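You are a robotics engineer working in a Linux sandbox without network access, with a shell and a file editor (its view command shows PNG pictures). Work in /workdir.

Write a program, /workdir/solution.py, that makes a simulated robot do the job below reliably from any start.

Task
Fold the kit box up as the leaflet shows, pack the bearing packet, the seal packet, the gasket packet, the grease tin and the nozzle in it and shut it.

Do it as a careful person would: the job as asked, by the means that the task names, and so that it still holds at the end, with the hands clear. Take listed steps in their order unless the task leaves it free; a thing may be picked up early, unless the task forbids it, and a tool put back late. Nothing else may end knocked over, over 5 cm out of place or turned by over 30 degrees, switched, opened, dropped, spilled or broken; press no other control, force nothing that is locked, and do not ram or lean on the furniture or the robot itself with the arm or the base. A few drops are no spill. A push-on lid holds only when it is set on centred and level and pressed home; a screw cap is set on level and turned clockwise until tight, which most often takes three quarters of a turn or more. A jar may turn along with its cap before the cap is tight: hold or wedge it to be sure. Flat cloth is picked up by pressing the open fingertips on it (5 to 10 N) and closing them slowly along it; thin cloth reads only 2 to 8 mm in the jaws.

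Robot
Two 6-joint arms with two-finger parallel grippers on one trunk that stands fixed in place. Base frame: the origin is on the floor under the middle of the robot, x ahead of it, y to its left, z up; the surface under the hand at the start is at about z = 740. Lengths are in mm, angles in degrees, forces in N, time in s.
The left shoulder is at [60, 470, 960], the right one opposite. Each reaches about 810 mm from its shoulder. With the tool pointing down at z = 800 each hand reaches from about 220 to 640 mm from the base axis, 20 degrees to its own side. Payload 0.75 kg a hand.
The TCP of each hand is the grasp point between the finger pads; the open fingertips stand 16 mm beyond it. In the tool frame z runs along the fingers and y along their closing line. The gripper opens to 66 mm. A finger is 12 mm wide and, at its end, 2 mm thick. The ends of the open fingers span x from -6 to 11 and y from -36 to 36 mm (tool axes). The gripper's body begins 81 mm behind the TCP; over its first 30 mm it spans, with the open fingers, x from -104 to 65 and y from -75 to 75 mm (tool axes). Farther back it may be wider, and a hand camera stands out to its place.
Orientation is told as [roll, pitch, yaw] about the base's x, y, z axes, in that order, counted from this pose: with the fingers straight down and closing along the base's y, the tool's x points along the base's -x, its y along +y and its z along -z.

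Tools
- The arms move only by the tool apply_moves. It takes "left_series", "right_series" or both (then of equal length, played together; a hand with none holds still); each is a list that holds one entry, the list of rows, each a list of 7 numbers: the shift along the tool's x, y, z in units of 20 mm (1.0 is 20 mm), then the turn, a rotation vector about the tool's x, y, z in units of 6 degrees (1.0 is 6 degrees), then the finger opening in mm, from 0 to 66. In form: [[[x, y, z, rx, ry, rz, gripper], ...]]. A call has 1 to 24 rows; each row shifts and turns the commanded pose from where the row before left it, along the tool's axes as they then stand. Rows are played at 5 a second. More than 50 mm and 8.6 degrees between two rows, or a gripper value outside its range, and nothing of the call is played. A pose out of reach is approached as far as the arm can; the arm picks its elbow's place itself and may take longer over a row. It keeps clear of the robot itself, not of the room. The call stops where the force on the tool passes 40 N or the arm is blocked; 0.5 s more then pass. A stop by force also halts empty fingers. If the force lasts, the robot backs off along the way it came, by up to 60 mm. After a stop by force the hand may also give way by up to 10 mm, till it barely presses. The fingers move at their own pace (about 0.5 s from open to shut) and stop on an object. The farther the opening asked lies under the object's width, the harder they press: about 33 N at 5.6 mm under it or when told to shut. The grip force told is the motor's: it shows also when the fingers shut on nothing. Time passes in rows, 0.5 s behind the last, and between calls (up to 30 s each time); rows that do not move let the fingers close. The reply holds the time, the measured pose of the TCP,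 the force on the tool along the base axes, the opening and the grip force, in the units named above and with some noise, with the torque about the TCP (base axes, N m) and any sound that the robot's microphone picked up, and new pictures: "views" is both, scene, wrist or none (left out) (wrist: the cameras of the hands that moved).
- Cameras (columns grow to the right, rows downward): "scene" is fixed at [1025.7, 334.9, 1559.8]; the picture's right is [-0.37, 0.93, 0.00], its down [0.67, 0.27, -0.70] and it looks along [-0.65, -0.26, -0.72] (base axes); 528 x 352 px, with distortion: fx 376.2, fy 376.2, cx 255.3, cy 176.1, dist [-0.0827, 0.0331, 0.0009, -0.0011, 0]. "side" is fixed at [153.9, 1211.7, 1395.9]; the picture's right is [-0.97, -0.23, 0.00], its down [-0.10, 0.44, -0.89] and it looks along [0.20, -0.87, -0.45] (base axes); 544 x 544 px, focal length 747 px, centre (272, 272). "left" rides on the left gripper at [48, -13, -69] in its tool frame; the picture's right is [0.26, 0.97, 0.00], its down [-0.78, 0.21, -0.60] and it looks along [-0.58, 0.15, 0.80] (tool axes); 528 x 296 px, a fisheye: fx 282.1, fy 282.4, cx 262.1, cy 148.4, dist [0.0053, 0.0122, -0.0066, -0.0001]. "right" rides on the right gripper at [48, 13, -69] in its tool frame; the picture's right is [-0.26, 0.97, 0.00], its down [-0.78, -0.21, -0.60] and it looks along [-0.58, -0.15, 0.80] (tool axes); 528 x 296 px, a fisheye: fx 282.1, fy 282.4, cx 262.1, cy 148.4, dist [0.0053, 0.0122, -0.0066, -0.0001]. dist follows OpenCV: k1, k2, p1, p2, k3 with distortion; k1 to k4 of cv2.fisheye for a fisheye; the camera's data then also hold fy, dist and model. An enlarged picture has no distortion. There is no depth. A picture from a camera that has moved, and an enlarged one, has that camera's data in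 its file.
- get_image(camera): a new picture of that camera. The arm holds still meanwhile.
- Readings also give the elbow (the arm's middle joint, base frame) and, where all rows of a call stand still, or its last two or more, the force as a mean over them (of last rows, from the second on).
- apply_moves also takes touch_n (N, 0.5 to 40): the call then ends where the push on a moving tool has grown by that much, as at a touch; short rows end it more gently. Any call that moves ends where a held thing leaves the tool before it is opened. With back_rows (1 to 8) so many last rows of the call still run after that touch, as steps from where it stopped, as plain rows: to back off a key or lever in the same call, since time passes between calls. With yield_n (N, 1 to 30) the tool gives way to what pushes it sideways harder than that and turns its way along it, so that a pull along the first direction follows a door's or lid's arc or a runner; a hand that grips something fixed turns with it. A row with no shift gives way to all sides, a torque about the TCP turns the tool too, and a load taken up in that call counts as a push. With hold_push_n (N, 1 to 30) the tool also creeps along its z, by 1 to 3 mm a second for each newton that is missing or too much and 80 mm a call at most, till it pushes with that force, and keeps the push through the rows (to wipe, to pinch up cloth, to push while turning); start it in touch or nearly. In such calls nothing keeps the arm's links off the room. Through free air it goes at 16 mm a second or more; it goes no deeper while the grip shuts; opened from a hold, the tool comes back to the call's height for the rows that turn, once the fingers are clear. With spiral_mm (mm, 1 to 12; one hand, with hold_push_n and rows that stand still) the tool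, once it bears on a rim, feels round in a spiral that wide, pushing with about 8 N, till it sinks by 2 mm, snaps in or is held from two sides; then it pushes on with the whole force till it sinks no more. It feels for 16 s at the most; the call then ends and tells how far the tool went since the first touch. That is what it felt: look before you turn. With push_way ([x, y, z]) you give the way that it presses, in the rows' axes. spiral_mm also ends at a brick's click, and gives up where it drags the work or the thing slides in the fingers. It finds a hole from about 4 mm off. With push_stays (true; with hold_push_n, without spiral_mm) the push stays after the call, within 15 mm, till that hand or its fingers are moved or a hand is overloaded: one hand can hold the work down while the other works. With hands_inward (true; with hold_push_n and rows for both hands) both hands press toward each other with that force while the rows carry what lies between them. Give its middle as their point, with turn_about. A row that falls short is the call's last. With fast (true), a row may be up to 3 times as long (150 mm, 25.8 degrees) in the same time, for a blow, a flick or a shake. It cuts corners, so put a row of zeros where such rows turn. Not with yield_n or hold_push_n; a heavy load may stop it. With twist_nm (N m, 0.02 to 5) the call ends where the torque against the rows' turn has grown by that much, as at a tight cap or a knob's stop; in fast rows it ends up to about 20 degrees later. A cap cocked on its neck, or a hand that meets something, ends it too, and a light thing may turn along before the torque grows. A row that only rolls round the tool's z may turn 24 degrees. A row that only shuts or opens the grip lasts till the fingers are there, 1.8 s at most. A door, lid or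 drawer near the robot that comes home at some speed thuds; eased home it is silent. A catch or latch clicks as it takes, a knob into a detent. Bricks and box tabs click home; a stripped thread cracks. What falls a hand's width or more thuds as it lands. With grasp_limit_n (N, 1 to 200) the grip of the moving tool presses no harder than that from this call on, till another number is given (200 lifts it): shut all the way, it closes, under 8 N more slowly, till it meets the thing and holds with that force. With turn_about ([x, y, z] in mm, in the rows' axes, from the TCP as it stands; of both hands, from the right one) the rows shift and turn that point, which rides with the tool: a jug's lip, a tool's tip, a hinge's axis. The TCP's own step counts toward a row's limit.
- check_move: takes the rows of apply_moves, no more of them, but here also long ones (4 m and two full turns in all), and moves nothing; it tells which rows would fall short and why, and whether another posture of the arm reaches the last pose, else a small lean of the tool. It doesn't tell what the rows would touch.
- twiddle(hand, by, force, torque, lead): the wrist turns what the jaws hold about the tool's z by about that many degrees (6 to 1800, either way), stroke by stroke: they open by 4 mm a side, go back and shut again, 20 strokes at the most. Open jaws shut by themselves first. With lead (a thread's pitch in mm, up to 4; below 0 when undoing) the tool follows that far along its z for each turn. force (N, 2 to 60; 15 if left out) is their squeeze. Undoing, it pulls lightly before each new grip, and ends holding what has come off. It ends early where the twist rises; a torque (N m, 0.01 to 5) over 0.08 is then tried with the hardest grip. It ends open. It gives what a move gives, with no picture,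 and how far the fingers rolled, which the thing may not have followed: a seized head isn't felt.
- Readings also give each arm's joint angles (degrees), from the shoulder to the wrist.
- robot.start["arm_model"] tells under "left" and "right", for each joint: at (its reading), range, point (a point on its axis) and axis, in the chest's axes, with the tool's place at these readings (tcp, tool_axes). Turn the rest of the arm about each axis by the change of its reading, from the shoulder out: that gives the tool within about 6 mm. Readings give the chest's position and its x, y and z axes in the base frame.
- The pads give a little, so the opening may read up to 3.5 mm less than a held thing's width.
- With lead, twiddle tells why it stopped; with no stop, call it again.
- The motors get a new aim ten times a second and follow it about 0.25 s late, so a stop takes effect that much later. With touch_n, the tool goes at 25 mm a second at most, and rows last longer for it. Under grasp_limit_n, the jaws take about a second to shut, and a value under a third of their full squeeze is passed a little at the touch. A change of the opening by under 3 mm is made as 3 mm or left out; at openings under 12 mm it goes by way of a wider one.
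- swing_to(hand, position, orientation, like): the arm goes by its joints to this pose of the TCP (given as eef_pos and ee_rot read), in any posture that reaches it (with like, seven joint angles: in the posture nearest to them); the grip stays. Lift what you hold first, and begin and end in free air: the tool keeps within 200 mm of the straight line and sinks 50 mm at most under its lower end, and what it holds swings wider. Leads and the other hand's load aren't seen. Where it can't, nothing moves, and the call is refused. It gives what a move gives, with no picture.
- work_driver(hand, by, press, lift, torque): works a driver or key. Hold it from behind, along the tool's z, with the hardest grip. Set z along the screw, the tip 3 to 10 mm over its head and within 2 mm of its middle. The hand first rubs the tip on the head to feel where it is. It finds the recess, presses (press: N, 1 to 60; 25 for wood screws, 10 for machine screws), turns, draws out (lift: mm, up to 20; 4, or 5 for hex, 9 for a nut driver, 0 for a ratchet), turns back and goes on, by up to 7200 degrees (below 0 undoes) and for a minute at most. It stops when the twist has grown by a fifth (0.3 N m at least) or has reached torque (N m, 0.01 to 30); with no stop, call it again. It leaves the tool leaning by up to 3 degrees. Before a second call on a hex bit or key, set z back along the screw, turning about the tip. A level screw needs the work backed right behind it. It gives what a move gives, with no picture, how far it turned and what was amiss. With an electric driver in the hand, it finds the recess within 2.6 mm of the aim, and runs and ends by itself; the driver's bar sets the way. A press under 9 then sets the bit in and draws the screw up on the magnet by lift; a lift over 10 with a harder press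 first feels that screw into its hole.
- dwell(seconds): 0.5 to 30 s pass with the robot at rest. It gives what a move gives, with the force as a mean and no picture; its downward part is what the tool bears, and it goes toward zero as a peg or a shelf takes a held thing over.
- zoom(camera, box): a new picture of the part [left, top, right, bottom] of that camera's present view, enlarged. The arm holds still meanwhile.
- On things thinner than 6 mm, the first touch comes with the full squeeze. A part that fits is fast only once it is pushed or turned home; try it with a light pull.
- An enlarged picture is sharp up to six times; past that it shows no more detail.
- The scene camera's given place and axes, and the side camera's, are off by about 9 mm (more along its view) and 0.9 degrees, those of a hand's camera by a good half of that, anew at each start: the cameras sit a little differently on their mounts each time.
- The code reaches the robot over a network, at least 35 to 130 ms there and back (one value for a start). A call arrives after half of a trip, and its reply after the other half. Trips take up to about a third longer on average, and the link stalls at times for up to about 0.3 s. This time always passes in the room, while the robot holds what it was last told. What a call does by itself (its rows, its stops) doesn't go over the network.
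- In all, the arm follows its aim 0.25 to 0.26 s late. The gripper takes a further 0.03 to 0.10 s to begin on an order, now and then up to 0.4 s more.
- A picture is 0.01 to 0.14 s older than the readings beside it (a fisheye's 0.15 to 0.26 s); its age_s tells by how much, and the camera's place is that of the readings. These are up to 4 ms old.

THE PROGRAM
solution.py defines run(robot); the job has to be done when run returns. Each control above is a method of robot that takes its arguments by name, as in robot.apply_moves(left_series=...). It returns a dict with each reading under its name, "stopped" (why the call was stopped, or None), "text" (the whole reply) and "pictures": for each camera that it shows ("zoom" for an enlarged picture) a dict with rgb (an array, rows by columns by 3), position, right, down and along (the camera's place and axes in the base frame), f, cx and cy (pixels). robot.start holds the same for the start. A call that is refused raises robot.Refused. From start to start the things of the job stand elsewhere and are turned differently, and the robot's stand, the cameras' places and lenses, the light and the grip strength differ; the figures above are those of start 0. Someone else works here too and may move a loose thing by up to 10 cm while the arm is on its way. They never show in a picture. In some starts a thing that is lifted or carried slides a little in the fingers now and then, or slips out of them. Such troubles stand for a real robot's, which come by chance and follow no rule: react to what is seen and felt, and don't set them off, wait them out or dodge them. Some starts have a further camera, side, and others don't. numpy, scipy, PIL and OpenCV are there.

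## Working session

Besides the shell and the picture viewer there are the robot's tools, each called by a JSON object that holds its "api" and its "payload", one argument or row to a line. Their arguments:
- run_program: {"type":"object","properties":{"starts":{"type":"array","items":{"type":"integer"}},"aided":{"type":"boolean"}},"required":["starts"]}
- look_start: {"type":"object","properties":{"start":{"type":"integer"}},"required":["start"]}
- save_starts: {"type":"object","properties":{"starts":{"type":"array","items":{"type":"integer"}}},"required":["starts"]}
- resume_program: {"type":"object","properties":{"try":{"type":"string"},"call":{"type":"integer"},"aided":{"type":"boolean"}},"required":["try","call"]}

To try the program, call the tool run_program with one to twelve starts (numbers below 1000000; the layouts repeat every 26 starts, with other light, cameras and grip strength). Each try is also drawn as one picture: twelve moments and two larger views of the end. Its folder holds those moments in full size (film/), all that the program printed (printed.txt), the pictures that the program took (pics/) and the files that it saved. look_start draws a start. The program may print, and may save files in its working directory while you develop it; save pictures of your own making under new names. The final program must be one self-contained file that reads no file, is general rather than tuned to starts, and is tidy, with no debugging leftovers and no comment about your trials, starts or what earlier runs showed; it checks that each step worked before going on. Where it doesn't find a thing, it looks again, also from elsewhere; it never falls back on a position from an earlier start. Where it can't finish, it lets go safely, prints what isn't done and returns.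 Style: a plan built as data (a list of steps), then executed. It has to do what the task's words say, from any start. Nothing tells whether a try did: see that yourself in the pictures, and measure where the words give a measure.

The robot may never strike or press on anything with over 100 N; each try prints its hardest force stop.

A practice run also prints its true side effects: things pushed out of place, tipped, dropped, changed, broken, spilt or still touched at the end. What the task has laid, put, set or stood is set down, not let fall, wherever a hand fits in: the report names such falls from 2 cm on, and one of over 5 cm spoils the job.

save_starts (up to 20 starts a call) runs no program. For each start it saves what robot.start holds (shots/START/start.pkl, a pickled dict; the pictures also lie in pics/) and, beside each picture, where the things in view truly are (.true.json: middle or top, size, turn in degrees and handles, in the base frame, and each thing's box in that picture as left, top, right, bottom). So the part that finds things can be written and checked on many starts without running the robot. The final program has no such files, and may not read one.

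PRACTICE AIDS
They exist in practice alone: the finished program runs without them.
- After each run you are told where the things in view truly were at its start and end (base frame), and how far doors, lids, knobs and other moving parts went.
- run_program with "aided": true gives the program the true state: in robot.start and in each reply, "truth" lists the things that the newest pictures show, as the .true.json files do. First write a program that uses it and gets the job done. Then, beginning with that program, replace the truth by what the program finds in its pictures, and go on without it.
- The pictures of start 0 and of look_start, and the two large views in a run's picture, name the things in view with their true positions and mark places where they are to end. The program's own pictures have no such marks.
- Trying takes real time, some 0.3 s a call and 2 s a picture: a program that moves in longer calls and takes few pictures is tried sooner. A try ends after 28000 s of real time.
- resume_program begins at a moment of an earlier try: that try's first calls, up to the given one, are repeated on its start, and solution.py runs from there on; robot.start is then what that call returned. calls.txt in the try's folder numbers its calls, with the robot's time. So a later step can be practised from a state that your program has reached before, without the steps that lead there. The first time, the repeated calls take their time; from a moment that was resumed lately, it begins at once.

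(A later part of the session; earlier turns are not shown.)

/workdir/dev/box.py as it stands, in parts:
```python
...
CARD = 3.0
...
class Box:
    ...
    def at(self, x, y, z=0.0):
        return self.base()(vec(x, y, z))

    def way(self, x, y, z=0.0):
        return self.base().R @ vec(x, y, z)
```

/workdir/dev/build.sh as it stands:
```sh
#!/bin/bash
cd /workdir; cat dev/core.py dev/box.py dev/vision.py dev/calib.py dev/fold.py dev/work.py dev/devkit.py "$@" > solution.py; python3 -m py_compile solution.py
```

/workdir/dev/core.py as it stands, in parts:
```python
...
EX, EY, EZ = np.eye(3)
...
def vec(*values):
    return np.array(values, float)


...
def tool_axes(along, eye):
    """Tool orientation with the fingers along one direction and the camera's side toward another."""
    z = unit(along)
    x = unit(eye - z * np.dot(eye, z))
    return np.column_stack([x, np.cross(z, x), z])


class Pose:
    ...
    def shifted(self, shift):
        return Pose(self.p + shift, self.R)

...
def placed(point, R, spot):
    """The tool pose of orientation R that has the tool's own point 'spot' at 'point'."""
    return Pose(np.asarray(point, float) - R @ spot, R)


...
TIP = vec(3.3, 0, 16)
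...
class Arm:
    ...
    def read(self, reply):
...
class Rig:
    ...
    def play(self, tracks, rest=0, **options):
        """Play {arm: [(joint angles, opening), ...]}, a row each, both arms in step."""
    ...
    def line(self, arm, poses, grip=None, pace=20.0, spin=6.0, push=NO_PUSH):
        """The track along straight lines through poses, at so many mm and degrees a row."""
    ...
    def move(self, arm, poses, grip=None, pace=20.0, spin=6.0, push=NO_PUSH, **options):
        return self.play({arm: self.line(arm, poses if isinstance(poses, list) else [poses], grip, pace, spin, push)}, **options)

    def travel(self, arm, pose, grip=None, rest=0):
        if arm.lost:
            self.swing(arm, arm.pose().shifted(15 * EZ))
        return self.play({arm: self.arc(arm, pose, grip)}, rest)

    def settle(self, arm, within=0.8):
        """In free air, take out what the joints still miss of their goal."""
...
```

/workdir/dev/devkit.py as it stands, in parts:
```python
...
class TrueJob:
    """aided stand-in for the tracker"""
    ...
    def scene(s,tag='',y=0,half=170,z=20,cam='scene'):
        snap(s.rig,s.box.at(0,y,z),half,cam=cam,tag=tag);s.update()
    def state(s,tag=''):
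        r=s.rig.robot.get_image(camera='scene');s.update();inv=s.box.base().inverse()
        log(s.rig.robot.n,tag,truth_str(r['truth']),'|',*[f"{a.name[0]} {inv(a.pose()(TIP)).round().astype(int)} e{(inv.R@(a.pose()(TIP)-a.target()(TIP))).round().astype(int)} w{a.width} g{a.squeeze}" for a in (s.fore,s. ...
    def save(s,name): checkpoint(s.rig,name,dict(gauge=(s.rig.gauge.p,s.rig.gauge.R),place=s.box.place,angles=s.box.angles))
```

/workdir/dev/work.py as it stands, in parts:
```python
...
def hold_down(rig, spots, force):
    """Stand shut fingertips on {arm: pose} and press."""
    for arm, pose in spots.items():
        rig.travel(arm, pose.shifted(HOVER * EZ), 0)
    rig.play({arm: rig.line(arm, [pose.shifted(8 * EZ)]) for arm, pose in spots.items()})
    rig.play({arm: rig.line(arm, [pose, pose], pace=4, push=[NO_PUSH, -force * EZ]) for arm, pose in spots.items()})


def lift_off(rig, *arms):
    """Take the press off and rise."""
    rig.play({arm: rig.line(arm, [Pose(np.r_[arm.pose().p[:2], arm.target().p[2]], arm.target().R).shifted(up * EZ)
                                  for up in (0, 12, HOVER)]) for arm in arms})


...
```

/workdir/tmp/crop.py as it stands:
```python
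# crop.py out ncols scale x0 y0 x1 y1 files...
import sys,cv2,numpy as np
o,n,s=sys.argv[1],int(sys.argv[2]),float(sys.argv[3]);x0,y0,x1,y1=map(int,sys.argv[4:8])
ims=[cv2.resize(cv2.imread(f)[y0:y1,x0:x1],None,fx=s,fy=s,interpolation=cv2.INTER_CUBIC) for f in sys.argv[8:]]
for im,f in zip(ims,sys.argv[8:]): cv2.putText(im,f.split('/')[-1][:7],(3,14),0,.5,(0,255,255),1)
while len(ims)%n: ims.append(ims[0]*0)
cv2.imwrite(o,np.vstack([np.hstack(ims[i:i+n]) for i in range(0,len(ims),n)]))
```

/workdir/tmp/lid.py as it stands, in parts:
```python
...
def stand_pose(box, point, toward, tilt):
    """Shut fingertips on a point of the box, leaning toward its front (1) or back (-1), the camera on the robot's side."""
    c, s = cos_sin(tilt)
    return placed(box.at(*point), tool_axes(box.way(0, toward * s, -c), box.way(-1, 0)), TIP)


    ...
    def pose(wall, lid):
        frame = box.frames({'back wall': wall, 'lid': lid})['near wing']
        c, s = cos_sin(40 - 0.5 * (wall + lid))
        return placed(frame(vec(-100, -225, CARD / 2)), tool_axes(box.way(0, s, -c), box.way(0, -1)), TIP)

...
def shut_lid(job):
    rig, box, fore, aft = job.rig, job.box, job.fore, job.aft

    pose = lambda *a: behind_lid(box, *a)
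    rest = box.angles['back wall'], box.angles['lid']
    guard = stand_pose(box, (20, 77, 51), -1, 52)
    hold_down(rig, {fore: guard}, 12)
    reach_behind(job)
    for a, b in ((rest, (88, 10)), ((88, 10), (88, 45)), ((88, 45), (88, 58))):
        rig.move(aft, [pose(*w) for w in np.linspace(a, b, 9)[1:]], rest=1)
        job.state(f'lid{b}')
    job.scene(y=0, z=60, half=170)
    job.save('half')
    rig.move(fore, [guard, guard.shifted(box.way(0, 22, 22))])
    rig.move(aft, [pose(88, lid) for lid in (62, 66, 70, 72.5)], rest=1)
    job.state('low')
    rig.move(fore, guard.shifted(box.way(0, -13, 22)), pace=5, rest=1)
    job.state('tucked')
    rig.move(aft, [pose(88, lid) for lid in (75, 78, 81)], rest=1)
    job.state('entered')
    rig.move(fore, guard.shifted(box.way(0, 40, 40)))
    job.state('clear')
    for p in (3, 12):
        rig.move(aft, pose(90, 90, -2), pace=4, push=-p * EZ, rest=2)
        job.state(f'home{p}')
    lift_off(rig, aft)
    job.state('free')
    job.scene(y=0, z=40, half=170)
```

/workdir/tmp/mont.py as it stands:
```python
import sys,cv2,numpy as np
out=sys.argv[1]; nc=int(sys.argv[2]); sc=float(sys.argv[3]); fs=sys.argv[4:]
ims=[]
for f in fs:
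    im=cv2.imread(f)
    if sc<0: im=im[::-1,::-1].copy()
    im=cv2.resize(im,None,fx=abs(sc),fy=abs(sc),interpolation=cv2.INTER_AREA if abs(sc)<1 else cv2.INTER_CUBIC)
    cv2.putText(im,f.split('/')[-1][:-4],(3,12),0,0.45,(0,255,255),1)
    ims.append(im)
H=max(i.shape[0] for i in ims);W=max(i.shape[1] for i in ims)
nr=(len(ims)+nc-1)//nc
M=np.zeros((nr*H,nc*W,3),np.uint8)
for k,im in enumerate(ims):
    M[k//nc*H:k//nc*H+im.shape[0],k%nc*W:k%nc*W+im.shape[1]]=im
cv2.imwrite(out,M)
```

View /workdir/tmp/m.png

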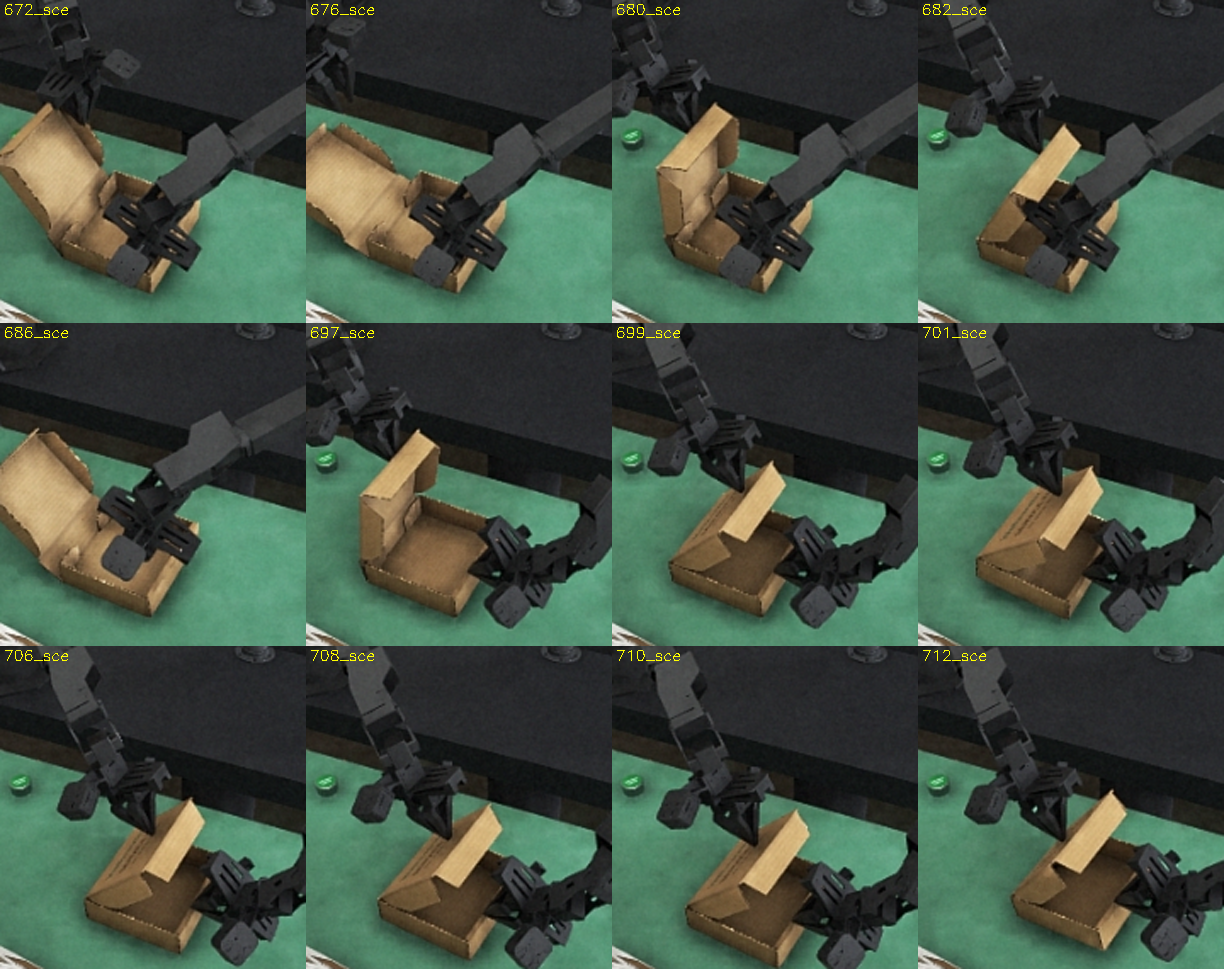

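```bash
cd /workdir; grep -o -E '^[0-9]+ [a-z(0-9, )]+|(LS|RS|WT|LID)=[0-9-]+' runs/054_start0/log.txt | tr '\n' ' '; echo; grep -o -E '^[0-9]+ [a-z(0-9, )]+|(LS|RS)=[0-9-]+' runs/053_start0/log.txt | tr '\n' ' ' | cut -c1-900; python3 - <<'E'
import pickle
c=pickle.load(open('/workdir/runs/054_start0/calls.pkl','rb'))
for x in c:
    t=x[2].get('truth')
    if t and x[0]=='get_image': print([(p['name'][8:],p['now']) for p in t if 'side' in p['name'] and 'now' in p],end=' ')
E
```

```text
598 pinched box LS=90 RS=91 WT=86 600 lifted box LID=-5 LS=90 WT=86 604 released box LS=90 RS=91 WT=86 608 up box LID=21 LS=90 WT=86 610 broken box LID=28 LS=90 WT=86 614 up box LID=10 LS=90 RS=91 WT=86 616 pic back wall l box LID=10 RS=91 WT=86 617 snap back wall box LID=10 RS=91 WT=86 625 lid(88, 10) box LID=17 LS=90 RS=91 WT=94 627 lid(88, 45) box LID=40 LS=90 RS=91 WT=94 629 lid(88, 58) box LID=42 LS=90 RS=90 WT=94 630 snap  box LID=42 LS=90 RS=90 WT=94 634 low box LID=42 LS=90 WT=89 636 tucked box LID=42 LS=90 WT=89 638 entered box LID=41 LS=90 WT=89 640 clear box LID=42 LS=90 WT=89 
RS=89 527 pic lid r box LS=89 RS=89 RS=89 540 pic lid r box RS=89 549 pic  LS=89 RS=89 RS=89 562 pic lid r box RS=89 571 pic  LS=89 RS=89 579 pressed box LS=90 RS=89 581 far back ear box LS=90 RS=89 585 pressed box LS=90 RS=91 587 near back ear box LS=90 RS=91 590 pic lid r box LS=90 RS=91 598 pinched box LS=90 600 bw(30, 6) box LS=90 602 bw(60, 4) box LS=90 604 bw(90, 4) box LS=90 606 bw(90, 26) box LS=90 RS=91 611 up box LS=90 612 snap  box LS=90 621 lid(88, 10) box LS=90 623 lid(88, 45) box LS=90 RS=91 625 lid(88, 58) box LS=90 RS=91 626 snap  box LS=90 RS=91 
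[('left side', 90.5), ('right side', 91.3)] [('left side', 90.4)] [('left side', 90.4), ('right side', 91.2)] [('left side', 90.4)] [('left side', 90.4)] [('left side', 90.4), ('right side', 91.2)] [('right side', 91.2)] [('left side', 90.4), ('right side', 91.2)] [('left side', 90.4), ('right side', 91.2)] [('left side', 90.4), ('right side', 90.0)] [('left side', 90.4)] [('left side', 90.4)] [('left side', 90.4)] [('left side', 90.4)] 
```

```bash
cd /workdir
cat > tmp/e.py <<'E'
def experiment(rig):
    job=TrueJob(rig,'054_start0/ck_bw.pkl');F,A=job.fore,job.aft;box=job.box;job.home=vec(410,0,0)
    hold_down(rig, {F: stand_pose(box, (45, 40, CARD), -1, 20)}, 24)
    g=placed(box.at(-72,-10,36),tool_axes(box.way(0,.3,-1),box.way(0,-1)),TIP)
    rig.travel(A,g.shifted(box.way(-40,-60,190)),0);rig.move(A,[g.shifted(60*EZ),g])
    for p in(3,6):
        rig.move(A,g.shifted(box.way(-10,0)),push=box.way(-p,0),pace=4,rest=2);job.state(f'out{p}')
        if box.angles['near side']<89.3: break
    rig.move(A,[g,g.shifted(60*EZ),g.shifted(box.way(-40,-60,190))]);lift_off(rig,F);job.state('x')
    box.angles['back wall']=45
    shut_lid(job)
E
sed -i 's/guard = stand_pose(box, (20, 77, 51), -1, 52)/guard = stand_pose(box, (20, 84, 50), -1, 52)/; s/hold_down(rig, {fore: guard}, 12)/hold_down(rig, {fore: guard}, 5)/; s/guard.shifted(box.way(0, -13, 22))/guard.shifted(box.way(0, -19, 22))/; s/guard.shifted(box.way(0, 22, 22))/guard.shifted(box.way(0, 16, 22))/' tmp/lid.py
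python3 - <<'E'
s=open('tmp/lid.py').read()
s=s.replace("    job.scene(y=0, z=60, half=170)\n    job.save('half')\n","    job.save('half')\n    if box.angles['lid']<50: return\n")
open('tmp/lid.py','w').write(s)
E
dev/build.sh tmp/lid.py tmp/e.py; python3 tmp/dry.py 054_start0 618 2>&1 | tail -20
```

```text
DRY OK
```

{"api": "resume_program", "payload": {
  "try": "054_start0",
  "call": 618,
  "aided": true
}}

```text
start 0: the program ran to its end; ended at 1192 s after 22 calls; force stops 0; side effects: kit box front is still touched; picture: runs/055_start0/film.png
truly, at the start (base frame, mm): kit box middle [395.0, 81.0, 741.0], turned -178.0 degrees; bearing packet middle [542.0, 337.0, 754.0], turned 144.0 degrees; kit box inside top [395.0, 80.0, 743.0], turned -178.0 degrees; seal packet middle [380.0, 363.0, 753.0], turned 2.0 degrees; gasket packet middle [480.0, 474.0, 749.0], turned 61.0 degrees; grease tin middle [295.0, -305.0, 751.0], turned -36.0 degrees; nozzle middle [463.0, -413.0, 755.0], turned -95.0 degrees; kit box back wall middle [398.0, -24.0, 741.0], turned to -0.0 degrees (shut 90.0, open 0.0); kit box right back ear middle [288.0, -26.0, 741.0], turned to 0.0 degrees (shut 90.0, open 0.0); kit box lid middle [401.0, -124.0, 741.0], turned to 0.0 degrees (shut 90.0, open 0.0); kit box right lid wing middle [301.0, -130.0, 741.0], turned to 0.0 degrees (shut 90.0, open 0.0); kit box inner wall middle [391.0, 240.0, 741.0], turned to 0.0 degrees (shut 90.0, open 0.0); kit box right side middle [285.0, 78.0, 741.0], turned to 0.0 degrees (shut 90.0, open 0.0); kit box wall top middle [392.0, 213.0, 741.0], turned to -0.0 degrees (shut 90.0, open 0.0); kit box left back ear middle [508.0, -20.0, 741.0], turned to 0.0 degrees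 (shut 90.0, open 0.0); kit box front wall middle [392.0, 187.0, 741.0], turned to -0.0 degrees (shut 90.0, open 0.0)
truly, at the end (base frame, mm): kit box middle [449.0, 1.0, 741.0], turned 174.0 degrees; bearing packet middle [542.0, 337.0, 754.0], turned 144.0 degrees; kit box inside top [449.0, -1.0, 743.0], turned 174.0 degrees; seal packet middle [380.0, 363.0, 753.0], turned 2.0 degrees; gasket packet middle [480.0, 474.0, 749.0], turned 61.0 degrees; grease tin middle [295.0, -305.0, 751.0], turned -36.0 degrees; nozzle middle [463.0, -413.0, 755.0], turned -95.0 degrees; kit box wall top middle [457.0, 79.0, 789.0], turned to 85.9 degrees (shut 90.0, open 0.0); kit box front wall middle [458.0, 83.0, 765.0], turned to 89.4 degrees (shut 90.0, open 0.0); kit box inner wall middle [457.0, 75.0, 766.0], turned to 93.2 degrees (shut 90.0, open 0.0); kit box right front ear middle [400.0, 85.0, 766.0], turned to 89.6 degrees (shut 90.0, open 0.0); kit box left side middle [535.0, -8.0, 765.0], turned to 90.4 degrees (shut 90.0, open 0.0); kit box right side middle [363.0, 10.0, 765.0], turned to 88.9 degrees (shut 90.0, open 0.0); kit box right back ear middle [381.0, -72.0, 765.0], turned to 86.6 degrees (shut 90.0, open 0.0); kit box left back ear middle [500.0, -84.0, 765.0], turned to 87.7 degrees (shut 90.0, open 0.0); kit box back wall middle [439.0, -99.0, 756.0], turned to 36.4 degrees (shut 90.0, open 0.0)
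truly, parts that move: kit box back wall turns from 90 (shut) to 0 (open) degrees: -0 at the start, -0 to 62.5 on the way, 36.4 at the end; kit box right back ear turns from 90 (shut) to 0 (open) degrees: 0 at the start, 0 to 87.3 on the way, 86.6 at the end; kit box lid turns from 90 (shut) to 0 (open) degrees: 0 at the start, -4.9 to 28.3 on the way, 9.5 at the end; kit box right lid wing turns from 90 (shut) to 0 (open) degrees: 0 at the start, 0 to 91.1 on the way, 85.6 at the end; kit box inner wall turns from 90 (shut) to 0 (open) degrees: 0 at the start, 0 to 93.2 on the way, 93.2 at the end; kit box right side turns from 90 (shut) to 0 (open) degrees: 0 at the start, 0 to 91.3 on the way, 88.9 at the end; kit box wall top turns from 90 (shut) to 0 (open) degrees: -0 at the start, -0 to 85.9 on the way, 85.9 at the end; kit box left back ear turns from 90 (shut) to 0 (open) degrees: 0 at the start, 0 to 90 on the way, 87.7 at the end
```

```bash
cd /workdir; sed -E 's/ (FW|IW|LFE|RFE|LBE|RBE)=[0-9-]+//g' $(ls -d /workdir/runs/*|tail -1)/log.txt; cd $(ls -d runs/*|tail -1)/pics; python3 ../../../tmp/crop.py ../../../tmp/m.png 4 1.7 170 100 350 260 $(ls *scene.png | tail -8)
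```

```text
625 out3 box[431, -2, 741] y-1 t0 BW=31 LS=90 RS=89 RW=86 WT=86 | l [46 30  3] e[ 3 -4  0] w0.0 g25.7 r [-77 -15  37] e[ 8 -3  1] w0.0 g12.7
628 x box[434, -4, 741] y-1 t0 BW=31 LS=90 RS=89 RW=86 WT=86 | l [45 32 69] e[ 2  0 -9] w0.0 g25.6
635 lid(88, 10) box[449, 2, 741] y-6 t0 FL=88 LID=10 LS=90 LW=88 RS=89 RW=86 WT=86 | l [ 5 84 35] e[  7   6 -15] w0.0 g26.4 r [-32 -81 171] e[ 1 -2 -3] w0.0 g13.1
637 lid(88, 45) box[449, 1, 741] y-6 t0 BW=36 LS=90 RS=89 RW=86 WT=86 | l [ 5 85 35] e[  7   6 -15] w0.0 g25.8 r [-23  -1 143] e[ 2 -2  0] w0.0 g13.0
639 lid(88, 58) box[449, 1, 741] y-6 t0 BW=36 LS=90 RS=89 RW=86 WT=86 | l [ 5 85 35] e[  7   6 -15] w0.0 g25.3 r [-23  17 122] e[ 2 -2  0] w0.0 g13.2
CHECKPOINT half call 640
```

View /workdir/tmp/m.png

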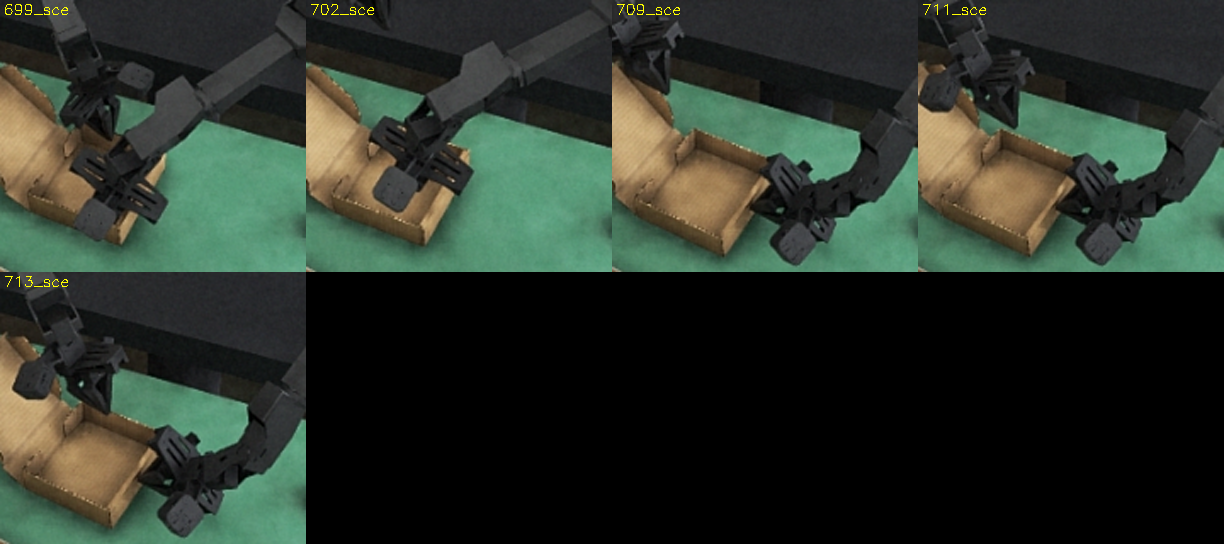

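```bash
cd /workdir; sed -i "s/    box.angles\['back wall'\]=45/    job.look(F,'back wall');box.angles['back wall']=31/" tmp/e.py
sed -i 's/guard = stand_pose(box, (20, 84, 50), -1, 52)/guard = stand_pose(box, (20, 77, 51), -1, 52)/; s/hold_down(rig, {fore: guard}, 5)/hold_down(rig, {fore: guard}, 6)/; s/guard.shifted(box.way(0, -19, 22))/guard.shifted(box.way(0, -13, 22))/; s/guard.shifted(box.way(0, 16, 22))/guard.shifted(box.way(0, 22, 22))/' tmp/lid.py
python3 - <<'E'
s=open('dev/work.py').read()
s=s.replace("""    rig.play({arm: rig.line(arm, [pose.shifted(8 * EZ)]) for arm, pose in spots.items()})
""","""    rig.play({arm: rig.line(arm, [pose.shifted(8 * EZ)]) for arm, pose in spots.items()}, rest=1)
    for arm in spots:
        rig.settle(arm, 2)
""")
open('dev/work.py','w').write(s)
E
dev/build.sh tmp/lid.py tmp/e.py; python3 tmp/dry.py 054_start0 618 2>&1 | tail -20
```

```text
DRY OK
```

{"api": "resume_program", "payload": {
  "try": "054_start0",
  "call": 618,
  "aided": true
}}

```text
start 0: the program ran to its end; ended at 1217 s after 46 calls; force stops 0; side effects: none; picture: runs/056_start0/film.png
truly, at the start (base frame, mm): kit box middle [395.0, 81.0, 741.0], turned -178.0 degrees; bearing packet middle [542.0, 337.0, 754.0], turned 144.0 degrees; kit box inside top [395.0, 80.0, 743.0], turned -178.0 degrees; seal packet middle [380.0, 363.0, 753.0], turned 2.0 degrees; gasket packet middle [480.0, 474.0, 749.0], turned 61.0 degrees; grease tin middle [295.0, -305.0, 751.0], turned -36.0 degrees; nozzle middle [463.0, -413.0, 755.0], turned -95.0 degrees; kit box back wall middle [398.0, -24.0, 741.0], turned to -0.0 degrees (shut 90.0, open 0.0); kit box right back ear middle [288.0, -26.0, 741.0], turned to 0.0 degrees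 (shut 90.0, open 0.0); kit box lid middle [401.0, -124.0, 741.0], turned to 0.0 degrees (shut 90.0, open 0.0); kit box right lid wing middle [301.0, -130.0, 741.0], turned to 0.0 degrees (shut 90.0, open 0.0); kit box inner wall middle [391.0, 240.0, 741.0], turned to 0.0 degrees (shut 90.0, open 0.0); kit box right side middle [285.0, 78.0, 741.0], turned to 0.0 degrees (shut 90.0, open 0.0); kit box wall top middle [392.0, 213.0, 741.0], turned to -0.0 degrees (shut 90.0, open 0.0); kit box left back ear middle [508.0, -20.0, 741.0], turned to 0.0 degrees (shut 90.0, open 0.0); kit box front wall middle [392.0, 187.0, 741.0], turned to -0.0 degrees (shut 90.0, open 0.0)
truly, at the end (base frame, mm): kit box middle [422.0, -3.0, 741.0], turned 173.0 degrees; bearing packet middle [542.0, 337.0, 754.0], turned 144.0 degrees; kit box inside top [422.0, -5.0, 743.0], turned 173.0 degrees; seal packet middle [380.0, 363.0, 753.0], turned 2.0 degrees; gasket packet middle [480.0, 474.0, 749.0], turned 61.0 degrees; grease tin middle [295.0, -305.0, 751.0], turned -36.0 degrees; nozzle middle [463.0, -413.0, 755.0], turned -95.0 degrees; kit box wall top middle [432.0, 75.0, 789.0], turned to 85.9 degrees (shut 90.0, open 0.0); kit box front wall middle [433.0, 78.0, 765.0], turned to 89.4 degrees (shut 90.0, open 0.0); kit box lid flap middle [431.0, 66.0, 773.0], turned to 87.8 degrees (shut 90.0, open 0.0); kit box lid middle [422.0, -10.0, 790.0], turned to 91.6 degrees (shut 90.0, open 0.0); kit box inner wall middle [432.0, 71.0, 766.0], turned to 93.2 degrees (shut 90.0, open 0.0); kit box right front ear middle [375.0, 82.0, 765.0], turned to 89.6 degrees (shut 90.0, open 0.0); kit box right lid wing middle [340.0, 4.0, 772.0], turned to 87.7 degrees (shut 90.0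, open 0.0); kit box right side middle [336.0, 8.0, 765.0], turned to 89.5 degrees (shut 90.0, open 0.0); kit box left lid wing middle [504.0, -17.0, 772.0], turned to 87.9 degrees (shut 90.0, open 0.0)
truly, parts that move: kit box back wall turns from 90 (shut) to 0 (open) degrees: -0 at the start, -0 to 30.4 on the way, 30.4 at the end; kit box right back ear turns from 90 (shut) to 0 (open) degrees: 0 at the start, 0 to 86.9 on the way, 86.9 at the end; kit box lid turns from 90 (shut) to 0 (open) degrees: 0 at the start, 0 to 93.2 on the way, 91.6 at the end; kit box right lid wing turns from 90 (shut) to 0 (open) degrees: 0 at the start, 0 to 87.7 on the way, 87.7 at the end; kit box inner wall turns from 90 (shut) to 0 (open) degrees: 0 at the start, 0 to 93.2 on the way, 93.2 at the end; kit box right side turns from 90 (shut) to 0 (open) degrees: 0 at the start, 0 to 91.2 on the way, 89.5 at the end; kit box wall top turns from 90 (shut) to 0 (open) degrees: -0 at the start, -0 to 85.9 on the way, 85.9 at the end; kit box left back ear turns from 90 (shut) to 0 (open) degrees: 0 at the start, 0 to 88 on the way, 87.9 at the end
```

```bash
cd /workdir; sed -E 's/ (FW|IW|LFE|RFE|LBE|RBE)=[0-9-]+//g' $(ls -d /workdir/runs/*|tail -1)/log.txt; cd $(ls -d runs/*|tail -1)/pics; python3 ../../../tmp/crop.py ../../../tmp/m.png 4 1.7 170 100 350 260 $(ls *scene.png | tail -8)
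```

```text
628 out3 box[427, 2, 741] y-2 t0 BW=30 LS=90 RS=89 WT=86 | l [46 30  3] e[-1 -1  0] w0.0 g0.0 r [-76 -20  36] e[ 4 -3  0] w0.0 g12.7
631 x box[428, 1, 741] y-2 t0 BW=30 LS=90 RS=89 WT=86 | l [46 32 78] e[1 1 0] w1.0 g0.0
633 pic back wall l box[428, 1, 741] y-2 t0 FL=88 LID=8 RS=89 RW=86 WT=86
634 snap back wall box[428, 1, 741] y-2 t0 FL=88 LID=8 RS=89 RW=86 WT=86
643 lid(88, 10) box[428, 1, 742] y-2 t0 FL=88 LID=17 LS=90 LW=88 RW=86 WT=86 | l [24 77 51] e[4 0 0] w0.0 g8.5 r [-24 -73 172] e[ 1 -4 -2] w0.0 g13.0
645 lid(88, 45) box[428, 1, 742] y-2 t0 FL=88 LID=40 LS=90 LW=88 RW=86 WT=86 | l [24 77 51] e[4 0 0] w0.0 g9.2 r [-23  -3 143] e[ 2 -3  0] w0.0 g13.4
647 lid(88, 58) box[428, 1, 741] y-2 t0 FL=88 LID=53 LS=90 LW=88 RW=87 WT=86 | l [24 77 51] e[4 0 0] w0.0 g8.7 r [-23  16 123] e[ 2 -3  1] w0.0 g13.6
CHECKPOINT half call 648
651 low box[428, 4, 742] y-2 t0 FL=88 LID=67 LW=88 RS=89 RW=87 WT=86 | l [21 98 72] e[ 1  2 -1] w0.0 g8.7 r [-23  30  97] e[ 2 -1  3] w0.0 g13.5
653 tucked box[427, 4, 741] y-3 t0 FL=109 LID=67 LW=88 RS=89 RW=87 WT=86 | l [23 65 74] e[3 3 1] w0.0 g8.7 r [-23  30  97] e[ 2 -1  3] w0.0 g13.3
655 entered box[424, -2, 742] y-7 t0 FL=97 LID=77 LW=88 RS=89 RW=87 WT=86 | l [21 72 74] e[3 3 1] w0.0 g8.6 r [-23  41  79] e[ 3 -3  2] w0.0 g13.0
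657 clear box[424, -1, 742] y-7 t0 FL=97 LID=77 LW=88 RS=89 RW=87 WT=86 | l [ 16 123  89] e[-1  2 -2] w0.0 g8.7 r [-23  41  79] e[ 2 -2  2] w0.0 g13.2
659 home3 box[424, -1, 741] y-7 t0 FL=89 LID=92 LW=88 RS=89 RW=88 WT=86 | l [ 15 123  89] e[-2  2 -2] w0.0 g9.1 r [-25  40  47] e[ 0 -4 -4] w0.0 g13.1
661 home12 box[424, -1, 741] y-7 t0 FL=87 LID=93 LW=88 RS=90 RW=88 WT=86 | l [ 15 123  89] e[-2  2 -2] w0.0 g9.0 r [-25  38  45] e[ 0 -6 -5] w0.0 g12.5
663 free box[422, -3, 741] y-7 t0 FL=88 LID=92 LW=88 RS=90 RW=88 WT=86 | l [ 17 126  89] e[-2  2 -2] w0.0 g8.8 r [-24  39 124] e[ 0 -2 -2] w0.0 g12.6
664 snap  box[422, -3, 741] y-7 t0 FL=88 LID=92 LW=88 RS=90 RW=88 WT=86
```

View /workdir/tmp/m.png

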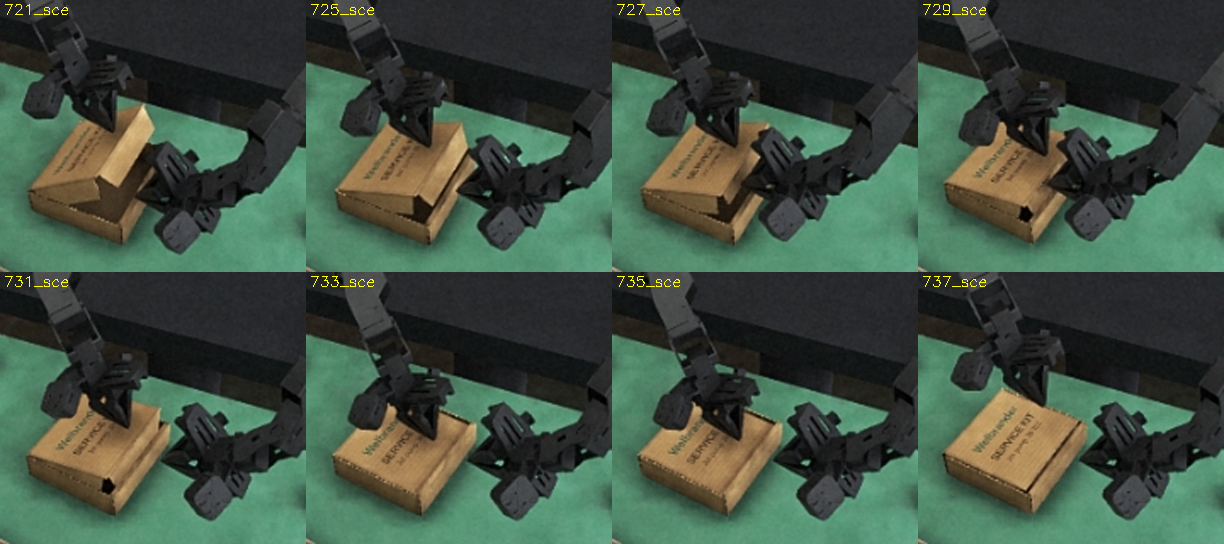

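```bash
cd /workdir
cat dev/vision.py dev/calib.py; python3 tmp/mont.py tmp/m.png 5 0.5 $(for i in $(seq 0 25); do ls shots/$i/pics/*scene.png; done | head -25)
```

```text
# ---------------------------------------------------------------- cameras

class View:
    """A picture with its camera's lens and pose."""

    def __init__(self, picture, pose=None):
        self.rgb = picture["rgb"]
        self.lens = {key: picture.get(key) for key in ("f", "fy", "cx", "cy", "dist", "model")}
        self.pose = pose or Pose(picture["position"], np.column_stack([picture[k] for k in ("right", "down", "along")]))

    def project(self, points, pose=None):
        pose, lens = pose or self.pose, self.lens
        x, y, z = np.moveaxis((points - pose.p) @ pose.R, -1, 0)
        k = lens["dist"]
        if lens["model"] == "fisheye":
            radius = np.hypot(x, y) + 1e-9
            angle = np.minimum(np.arctan2(radius, z), 1.6)
            scale = angle * (1 + k[0] * angle**2 + k[1] * angle**4 + k[2] * angle**6 + k[3] * angle**8) / radius
            x, y = x * scale, y * scale
        else:
            x, y = x / np.maximum(z, 1), y / np.maximum(z, 1)
            if k is not None:
                r2 = np.minimum(x * x + y * y, 2)
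                scale = 1 + k[0] * r2 + k[1] * r2**2 + k[4] * r2**3
                x, y = (x * scale + 2 * k[2] * x * y + k[3] * (r2 + 2 * x * x),
                        y * scale + k[2] * (r2 + 2 * y * y) + 2 * k[3] * x * y)
        return np.stack([lens["cx"] + lens["f"] * x, lens["cy"] + (lens["fy"] or lens["f"]) * y], -1)


def sample(image, pixels, outside=None):
    """The image's values at an array of pixels."""
    grid = np.clip(pixels, -1e4, 1e4).astype("f4").reshape(len(pixels), -1, 2)
    border = {"borderMode": cv2.BORDER_REPLICATE} if outside is None else {"borderValue": (outside,) * 3}
    return cv2.remap(image, grid, None, cv2.INTER_LINEAR, **border).reshape(pixels.shape[:-1] + image.shape[2:])


def peaks(response, offsets, reach):
    """For each row of edge responses the offset and the height of its best peak, near ones preferred."""
    k = np.clip(np.argmax(response * np.exp(-0.5 * (offsets / reach) ** 2), 1), 1, len(offsets) - 2)
    before, at, after = (response[np.arange(len(k)), k + d] for d in (-1, 0, 1))
    shift = np.clip(0.5 * (before - after) / np.minimum(before - 2 * at + after, -1e-6), -1, 1)
    return offsets[k] + shift * (offsets[1] - offsets[0]), at * (before > 0) * (after > 0)


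def normals(view, points, ahead, pose):
    """Pixels of edge points, and the unit normals there (to the right of the way ahead)."""
    pixels = view.project(points, pose)
    way = view.project(ahead, pose) - pixels
    way /= np.linalg.norm(way, axis=1, keepdims=True) + 1e-9
    return pixels, np.column_stack([-way[:, 1], way[:, 0]])


def refine(error, start, prior, weights, scale, steps):
    """Robust Gauss-Newton from 'start' with the prior information 'prior' about zero; gives the data's information too."""
    x = start
    for _ in range(3):
        miss = error(x)
        slopes = np.column_stack([(error(x + e) - miss) / e.sum() for e in np.diag(steps)])
        weight = weights / (1 + (miss / scale) ** 2) / scale**2
        information = slopes.T @ (slopes * weight[:, None])
        x = x - np.linalg.solve(information + prior, slopes.T @ (weight * miss) + prior @ x)
    return x, information, error(x)


def finger_edges(width):
    """Points along the fingertips' outline in the tool frame, and points a little farther along it."""
    points, ahead = [], []
    for s in (-1, 1):
        y = s * (width / 2 - 0.15)
        for a, b, count in (((14.1, y + s * 15.25, -14), (8.15, y + s * 2, 16), 14), ((8.15, y, 16), (-1.6, y, 16), 5),
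                            ((-1.6, y, 16), (-16.2, y + s * 4.1, -24), 12)):
            way = vec(*b) - a
            points += [a + way * share for share in np.linspace(0.12, 0.88, count)]
            ahead += [p + 0.01 * s * way for p in points[-count:]]
    return np.array(points), np.array(ahead)


def fit_fingers(view, mount, width):
    """The camera's offset from 'mount' that lays the fingertips' outline on the picture, with its information."""
    points, ahead = finger_edges(width)
    light = cv2.GaussianBlur(view.rgb.max(2).astype("f4"), (0, 0), 0.8)
    soft = cv2.GaussianBlur(np.minimum(light, 130), (0, 0), 2.5)
    tries = [np.r_[mount.R @ (a, b, c), 0, 0, 0] for a in np.arange(-12, 13, 2.0) for b in np.arange(-12, 13, 2.0)
             for c in np.arange(-28, 29, 4.0)]

    def contrast(x):
        pixels, normal = normals(view, points, ahead, mount.nudged(x))
        return np.mean(sample(soft, pixels + 3 * normal) - sample(soft, pixels - 3 * normal))

    x = max(tries, key=contrast)
    prior = np.diag(vec(15, 15, 15, 0.6, 0.6, 0.6) ** -2)
    for reach in (12, 6, 3, 3):
        pixels, normal = normals(view, points, ahead, mount.nudged(x))
        offsets = np.arange(-reach, reach + 0.1, 0.5)
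        profile = sample(light, pixels[:, None] + offsets[:, None] * normal[:, None])
        shift, height = peaks(ndimage.gaussian_filter1d(profile, 2, axis=1, order=1), offsets, reach)
        found = pixels + shift[:, None] * normal
        x, information, miss = refine(lambda y: np.sum((view.project(points, mount.nudged(y)) - found) * normal, 1),
                                      x, prior, height > 4, reach / 4, [0.05] * 6)
    return x, information, np.mean((np.abs(miss) < 1) & (height > 4))


# ---------------------------------------------------------------- the flat blank

OUTLINE = [[(0, 180), (30, 180), (32, 183), (63, 183), (65, 180), (80.7, 180), (83, 135.3), (83, 128.5), (87.7, 128.5)],
           [(89.6, 128.5), (89.6, 137.7), (121.5, 137.7), (131.5, 118), (131.5, 78.5), (133.2, 78.5), (133.2, -78.7), (131.5, -78.7),
            (131.5, -113), (121.5, -132.7), (89.6, -132.7)],
           [(90, -137), (100.5, -146.5), (111, -160), (121, -178), (121, -260.6), (82.3, -275.3), (82.3, -282.6),
            (77, -282.6), (65.7, -321.5), (0, -321.5)]]
CUTS = [[(87.7, 128.5), (87.7, 84)], [(89.6, 84), (89.6, 128.5)], [(89.6, -132.7), (89.6, -84)], [(86.5, -84), (86.5, -129)],
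        [(29.2, 72.5), (65.8, 72.5), (65.8, 77.2), (29.2, 77.2), (29.2, 72.5)]]


def blank_edges(lines):
    points, ahead = [], []
    for line in lines:
        for a, b in zip(line, line[1:]):
            way = vec(*b, 3) - vec(*a, 3)
            count = int(np.linalg.norm(way) / 4)
            for share in (np.arange(count) + 0.5) / max(count, 1):
                p = vec(*a, 3) + way * share
                points += [p, p * (-1, 1, 1)]
                ahead += [p - 0.5 * unit(way), (p + 0.5 * unit(way)) * (-1, 1, 1)]
    return np.array(points), np.array(ahead)


def dark_mask(rgb):
    dark = (cv2.GaussianBlur(rgb.max(2), (0, 0), 1) < 55).astype("u1")
    return cv2.dilate(cv2.morphologyEx(dark, cv2.MORPH_OPEN, np.ones((7, 7), "u1")), np.ones((9, 9), "u1"))


def fit_blank(view, camera, doubt):
    """The camera's pose in the flat blank's frame, starting from 'camera', with its information and the edge points found."""
    brown = cv2.GaussianBlur(view.rgb[..., 0].astype("f4") - view.rgb[..., 2], (0, 0), 0.7)
    brown /= np.percentile(brown, 92)
    hidden = dark_mask(view.rgb).astype("f4")
    x, prior = np.zeros(6), np.diag(doubt**-2.0)
    for reach, blur in ((50, 3), (35, 3), (20, 2), (12, 1.5), (8, 1), (4, 0.7), (3, 0.7), (3, 0.7)):
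        points, ahead = blank_edges(OUTLINE + (CUTS if reach < 10 else []))
        pixels, normal = normals(view, points, ahead, camera.nudged(x))
        offsets = np.arange(-reach, reach + 0.1, 0.5)
        grid = pixels[:, None] + offsets[:, None] * normal[:, None]
        response = -5 * blur * ndimage.gaussian_filter1d(sample(brown, grid), 2 * blur, axis=1, order=1)
        shift, height = peaks(response * (sample(hidden, grid, 1) == 0), offsets, reach)
        found = pixels + shift[:, None] * normal
        x, information, miss = refine(lambda y: np.sum((view.project(points, camera.nudged(y)) - found) * normal, 1),
                                      x, prior, height > 0.25, reach / 4, [0.05] * 6)
    good = (height > 0.25) & (np.abs(miss) < 1.2)
    return camera.nudged(x), information, good.sum(), good.sum() / max(1, np.sum(sample(hidden, pixels, 1) == 0))


def find_blank(views):
    """The flat blank's place and turn from fixed cameras, and how well its shape fits there."""
    step = 3.0
    xs, ys = np.meshgrid(np.arange(0, 950, step), np.arange(-700, 700, step), indexing="ij")
    votes = 0
    for view in views:
        top = sample(view.rgb, view.project(np.dstack([xs, ys, xs * 0 + BENCH_Z + 2])), 0).astype("f4")
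        red, green, blue = np.moveaxis(top, -1, 0)
        votes = votes + 1.0 * ((red > 1.05 * green) & (red > 1.3 * blue) & (red > 70)) - 1.0 * ((green > 1.08 * red) & (green > 60))
    half = np.array(sum(OUTLINE, []), float)
    shape = np.vstack([half, half[::-1] * (-1, 1)]) + (0, 70)
    best = (-1,)
    for yaw in range(-180, 180, 3):
        inside = np.zeros((201, 201), "u1")
        cv2.fillPoly(inside, [np.round((shape @ turn(EZ, yaw)[:2, :2].T)[:, ::-1] / step * 8 + 800).astype("i4")], 1, shift=3)
        rim = cv2.dilate(inside, np.ones((13, 13), "u1")) - inside
        kernel = inside.astype("f4") - rim
        score = cv2.filter2D(votes.astype("f4"), -1, kernel, borderType=cv2.BORDER_CONSTANT) / np.abs(kernel).sum()
        i, j = np.unravel_index(np.argmax(score), score.shape)
        if score[i, j] > best[0]:
            best = (score[i, j], vec(xs[i, j], ys[i, j], 0) + turn(EZ, yaw) @ vec(0, 70, 0), yaw)
    return vec(best[1][0], best[1][1], best[2]), best[0] / len(views)


# ---------------------------------------------------------------- calibration

ERROR_DOUBT = vec(1.2, 1, 1, 3, 2.5, 4, 10, 10, 10, 0.6, 0.6, 0.6, 0.08, 0.1, 0.15, 0.2, 0.2, 0.3)
ERROR_MEAN = np.r_[np.zeros(12), 0.06, 0.03, 0.1, 0.12, 0.1, 0.35]
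LOOK_SLOP = vec(0.8, 0.8, 0.8, 0.2, 0.2, 0.2)


def whitener(information, slop):
    return np.linalg.cholesky(np.linalg.inv(np.linalg.inv(information + 1e-4 * np.eye(len(slop))) + np.diag(slop**2))).T


def solve_errors(arms, place, looks, fingers):
    """Both arms' joint offsets, camera mounts and play, and the blank's place, from all looks at the blank so far."""
    def misses(x):
        errors = dict(zip(arms, x[3:].reshape(2, 18)))
        parts = [(x[:3] - place) / (40, 40, 10)] + [(errors[arm] - ERROR_MEAN) / ERROR_DOUBT for arm in arms]
        parts += [white @ (errors[arm][6:12] - offset) for arm, offset, white in fingers]
        from_bench = on_bench(*x[:3]).inverse()
        for arm, reading, side, camera, white in looks:
            e = errors[arm]
            parts.append(white @ (from_bench * forward(arm.name, reading + e[:6] - e[12:] * side) * arm.mount(e)).minus(camera))
        return np.concatenate(parts)

    fit = least_squares(misses, np.r_[place, arms[0].errors, arms[1].errors], loss="soft_l1", f_scale=2, max_nfev=8)
    for arm, errors in zip(arms, fit.x[3:].reshape(2, 18)):
        arm.errors = errors
    return fit.x[:3], fit.fun[-6 * len(looks):].reshape(-1, 6)


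def rest_pose(arm):
    return Pose([290, 400 * arm.sign, 960], DOWN)


def look_pose(arm, point, distance, heading, slant, roll=0.0):
    """A tool pose whose camera sees 'point' above the fingertips, from 'distance' away."""
    R = turn(EZ, heading) @ turn(EY, slant) @ turn(EX, roll) @ DOWN
    mount = arm.mount()
    return Pose(point - R @ (mount.p + distance * mount.R @ unit(vec(0, -0.1, 1))), R)


CALIBRATION_LOOKS = [(0, 0, 300, 0), (-55, -10, 260, 12), (-110, -5, 240, -10), (-150, -25, 230, 15), (-60, -25, 215, -20),
                     (20, -15, 230, 10)]


def calibrate(rig):
    for arm in rig.arms:
        rig.swing(arm, rest_pose(arm))
    place, score = find_blank([View(rig.robot.get_image(camera="scene")["pictures"]["scene"])])
    log("blank", place, score)
    looks, fingers = [], []
    for arm in rig.arms:
        for k, (heading, slant, distance, roll) in enumerate(CALIBRATION_LOOKS):
            box = on_bench(*place)
            point = max((box(vec(0, y, 0)) for y in (20, -130)), key=lambda p: p[1] * arm.sign)
            for tilt in range(0, 60, 5):
                pose = look_pose(arm, point, distance, heading * arm.sign, slant, roll * arm.sign)
                pose = pose.about(point, np.cross(EZ, unit((point - vec(60, 470 * arm.sign, 0)) * (1, 1, 0))), -tilt)
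                if arm.solve(pose, np.zeros(6)) is not None:
                    break
            rig.travel(arm, pose, 66, rest=1)
            view = View(rig.robot.get_image(camera=arm.name)["pictures"][arm.name])
            if k == 0:
                offset, information, share = fit_fingers(view, arm.mount(np.zeros(18)), arm.width)
                fingers.append((arm, offset, whitener(information, vec(0.3, 0.3, 0.3, 0.1, 0.1, 0.1))))
                arm.errors[6:12] = offset
                log("fingers", offset, share)
            doubt = vec(15, 15, 15, 4, 4, 4) / (1 + k)**0.5
            camera, information, count, share = fit_blank(view, box.inverse() * arm.pose() * arm.mount(), doubt)
            log("look", k, tilt, pose.p, count, round(share, 2), camera.minus(box.inverse() * arm.pose() * arm.mount()), "track", arm.pose().minus(pose))
            if count > 60 and share > 0.5:
                looks.append((arm, arm.reading, arm.side, camera, whitener(information, LOOK_SLOP)))
                place, misses = solve_errors(rig.arms, place, looks, fingers)
        rig.travel(arm, rest_pose(arm))
        log(arm.name, place, arm.errors.round(2).tolist(), misses.std())
    return place
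```

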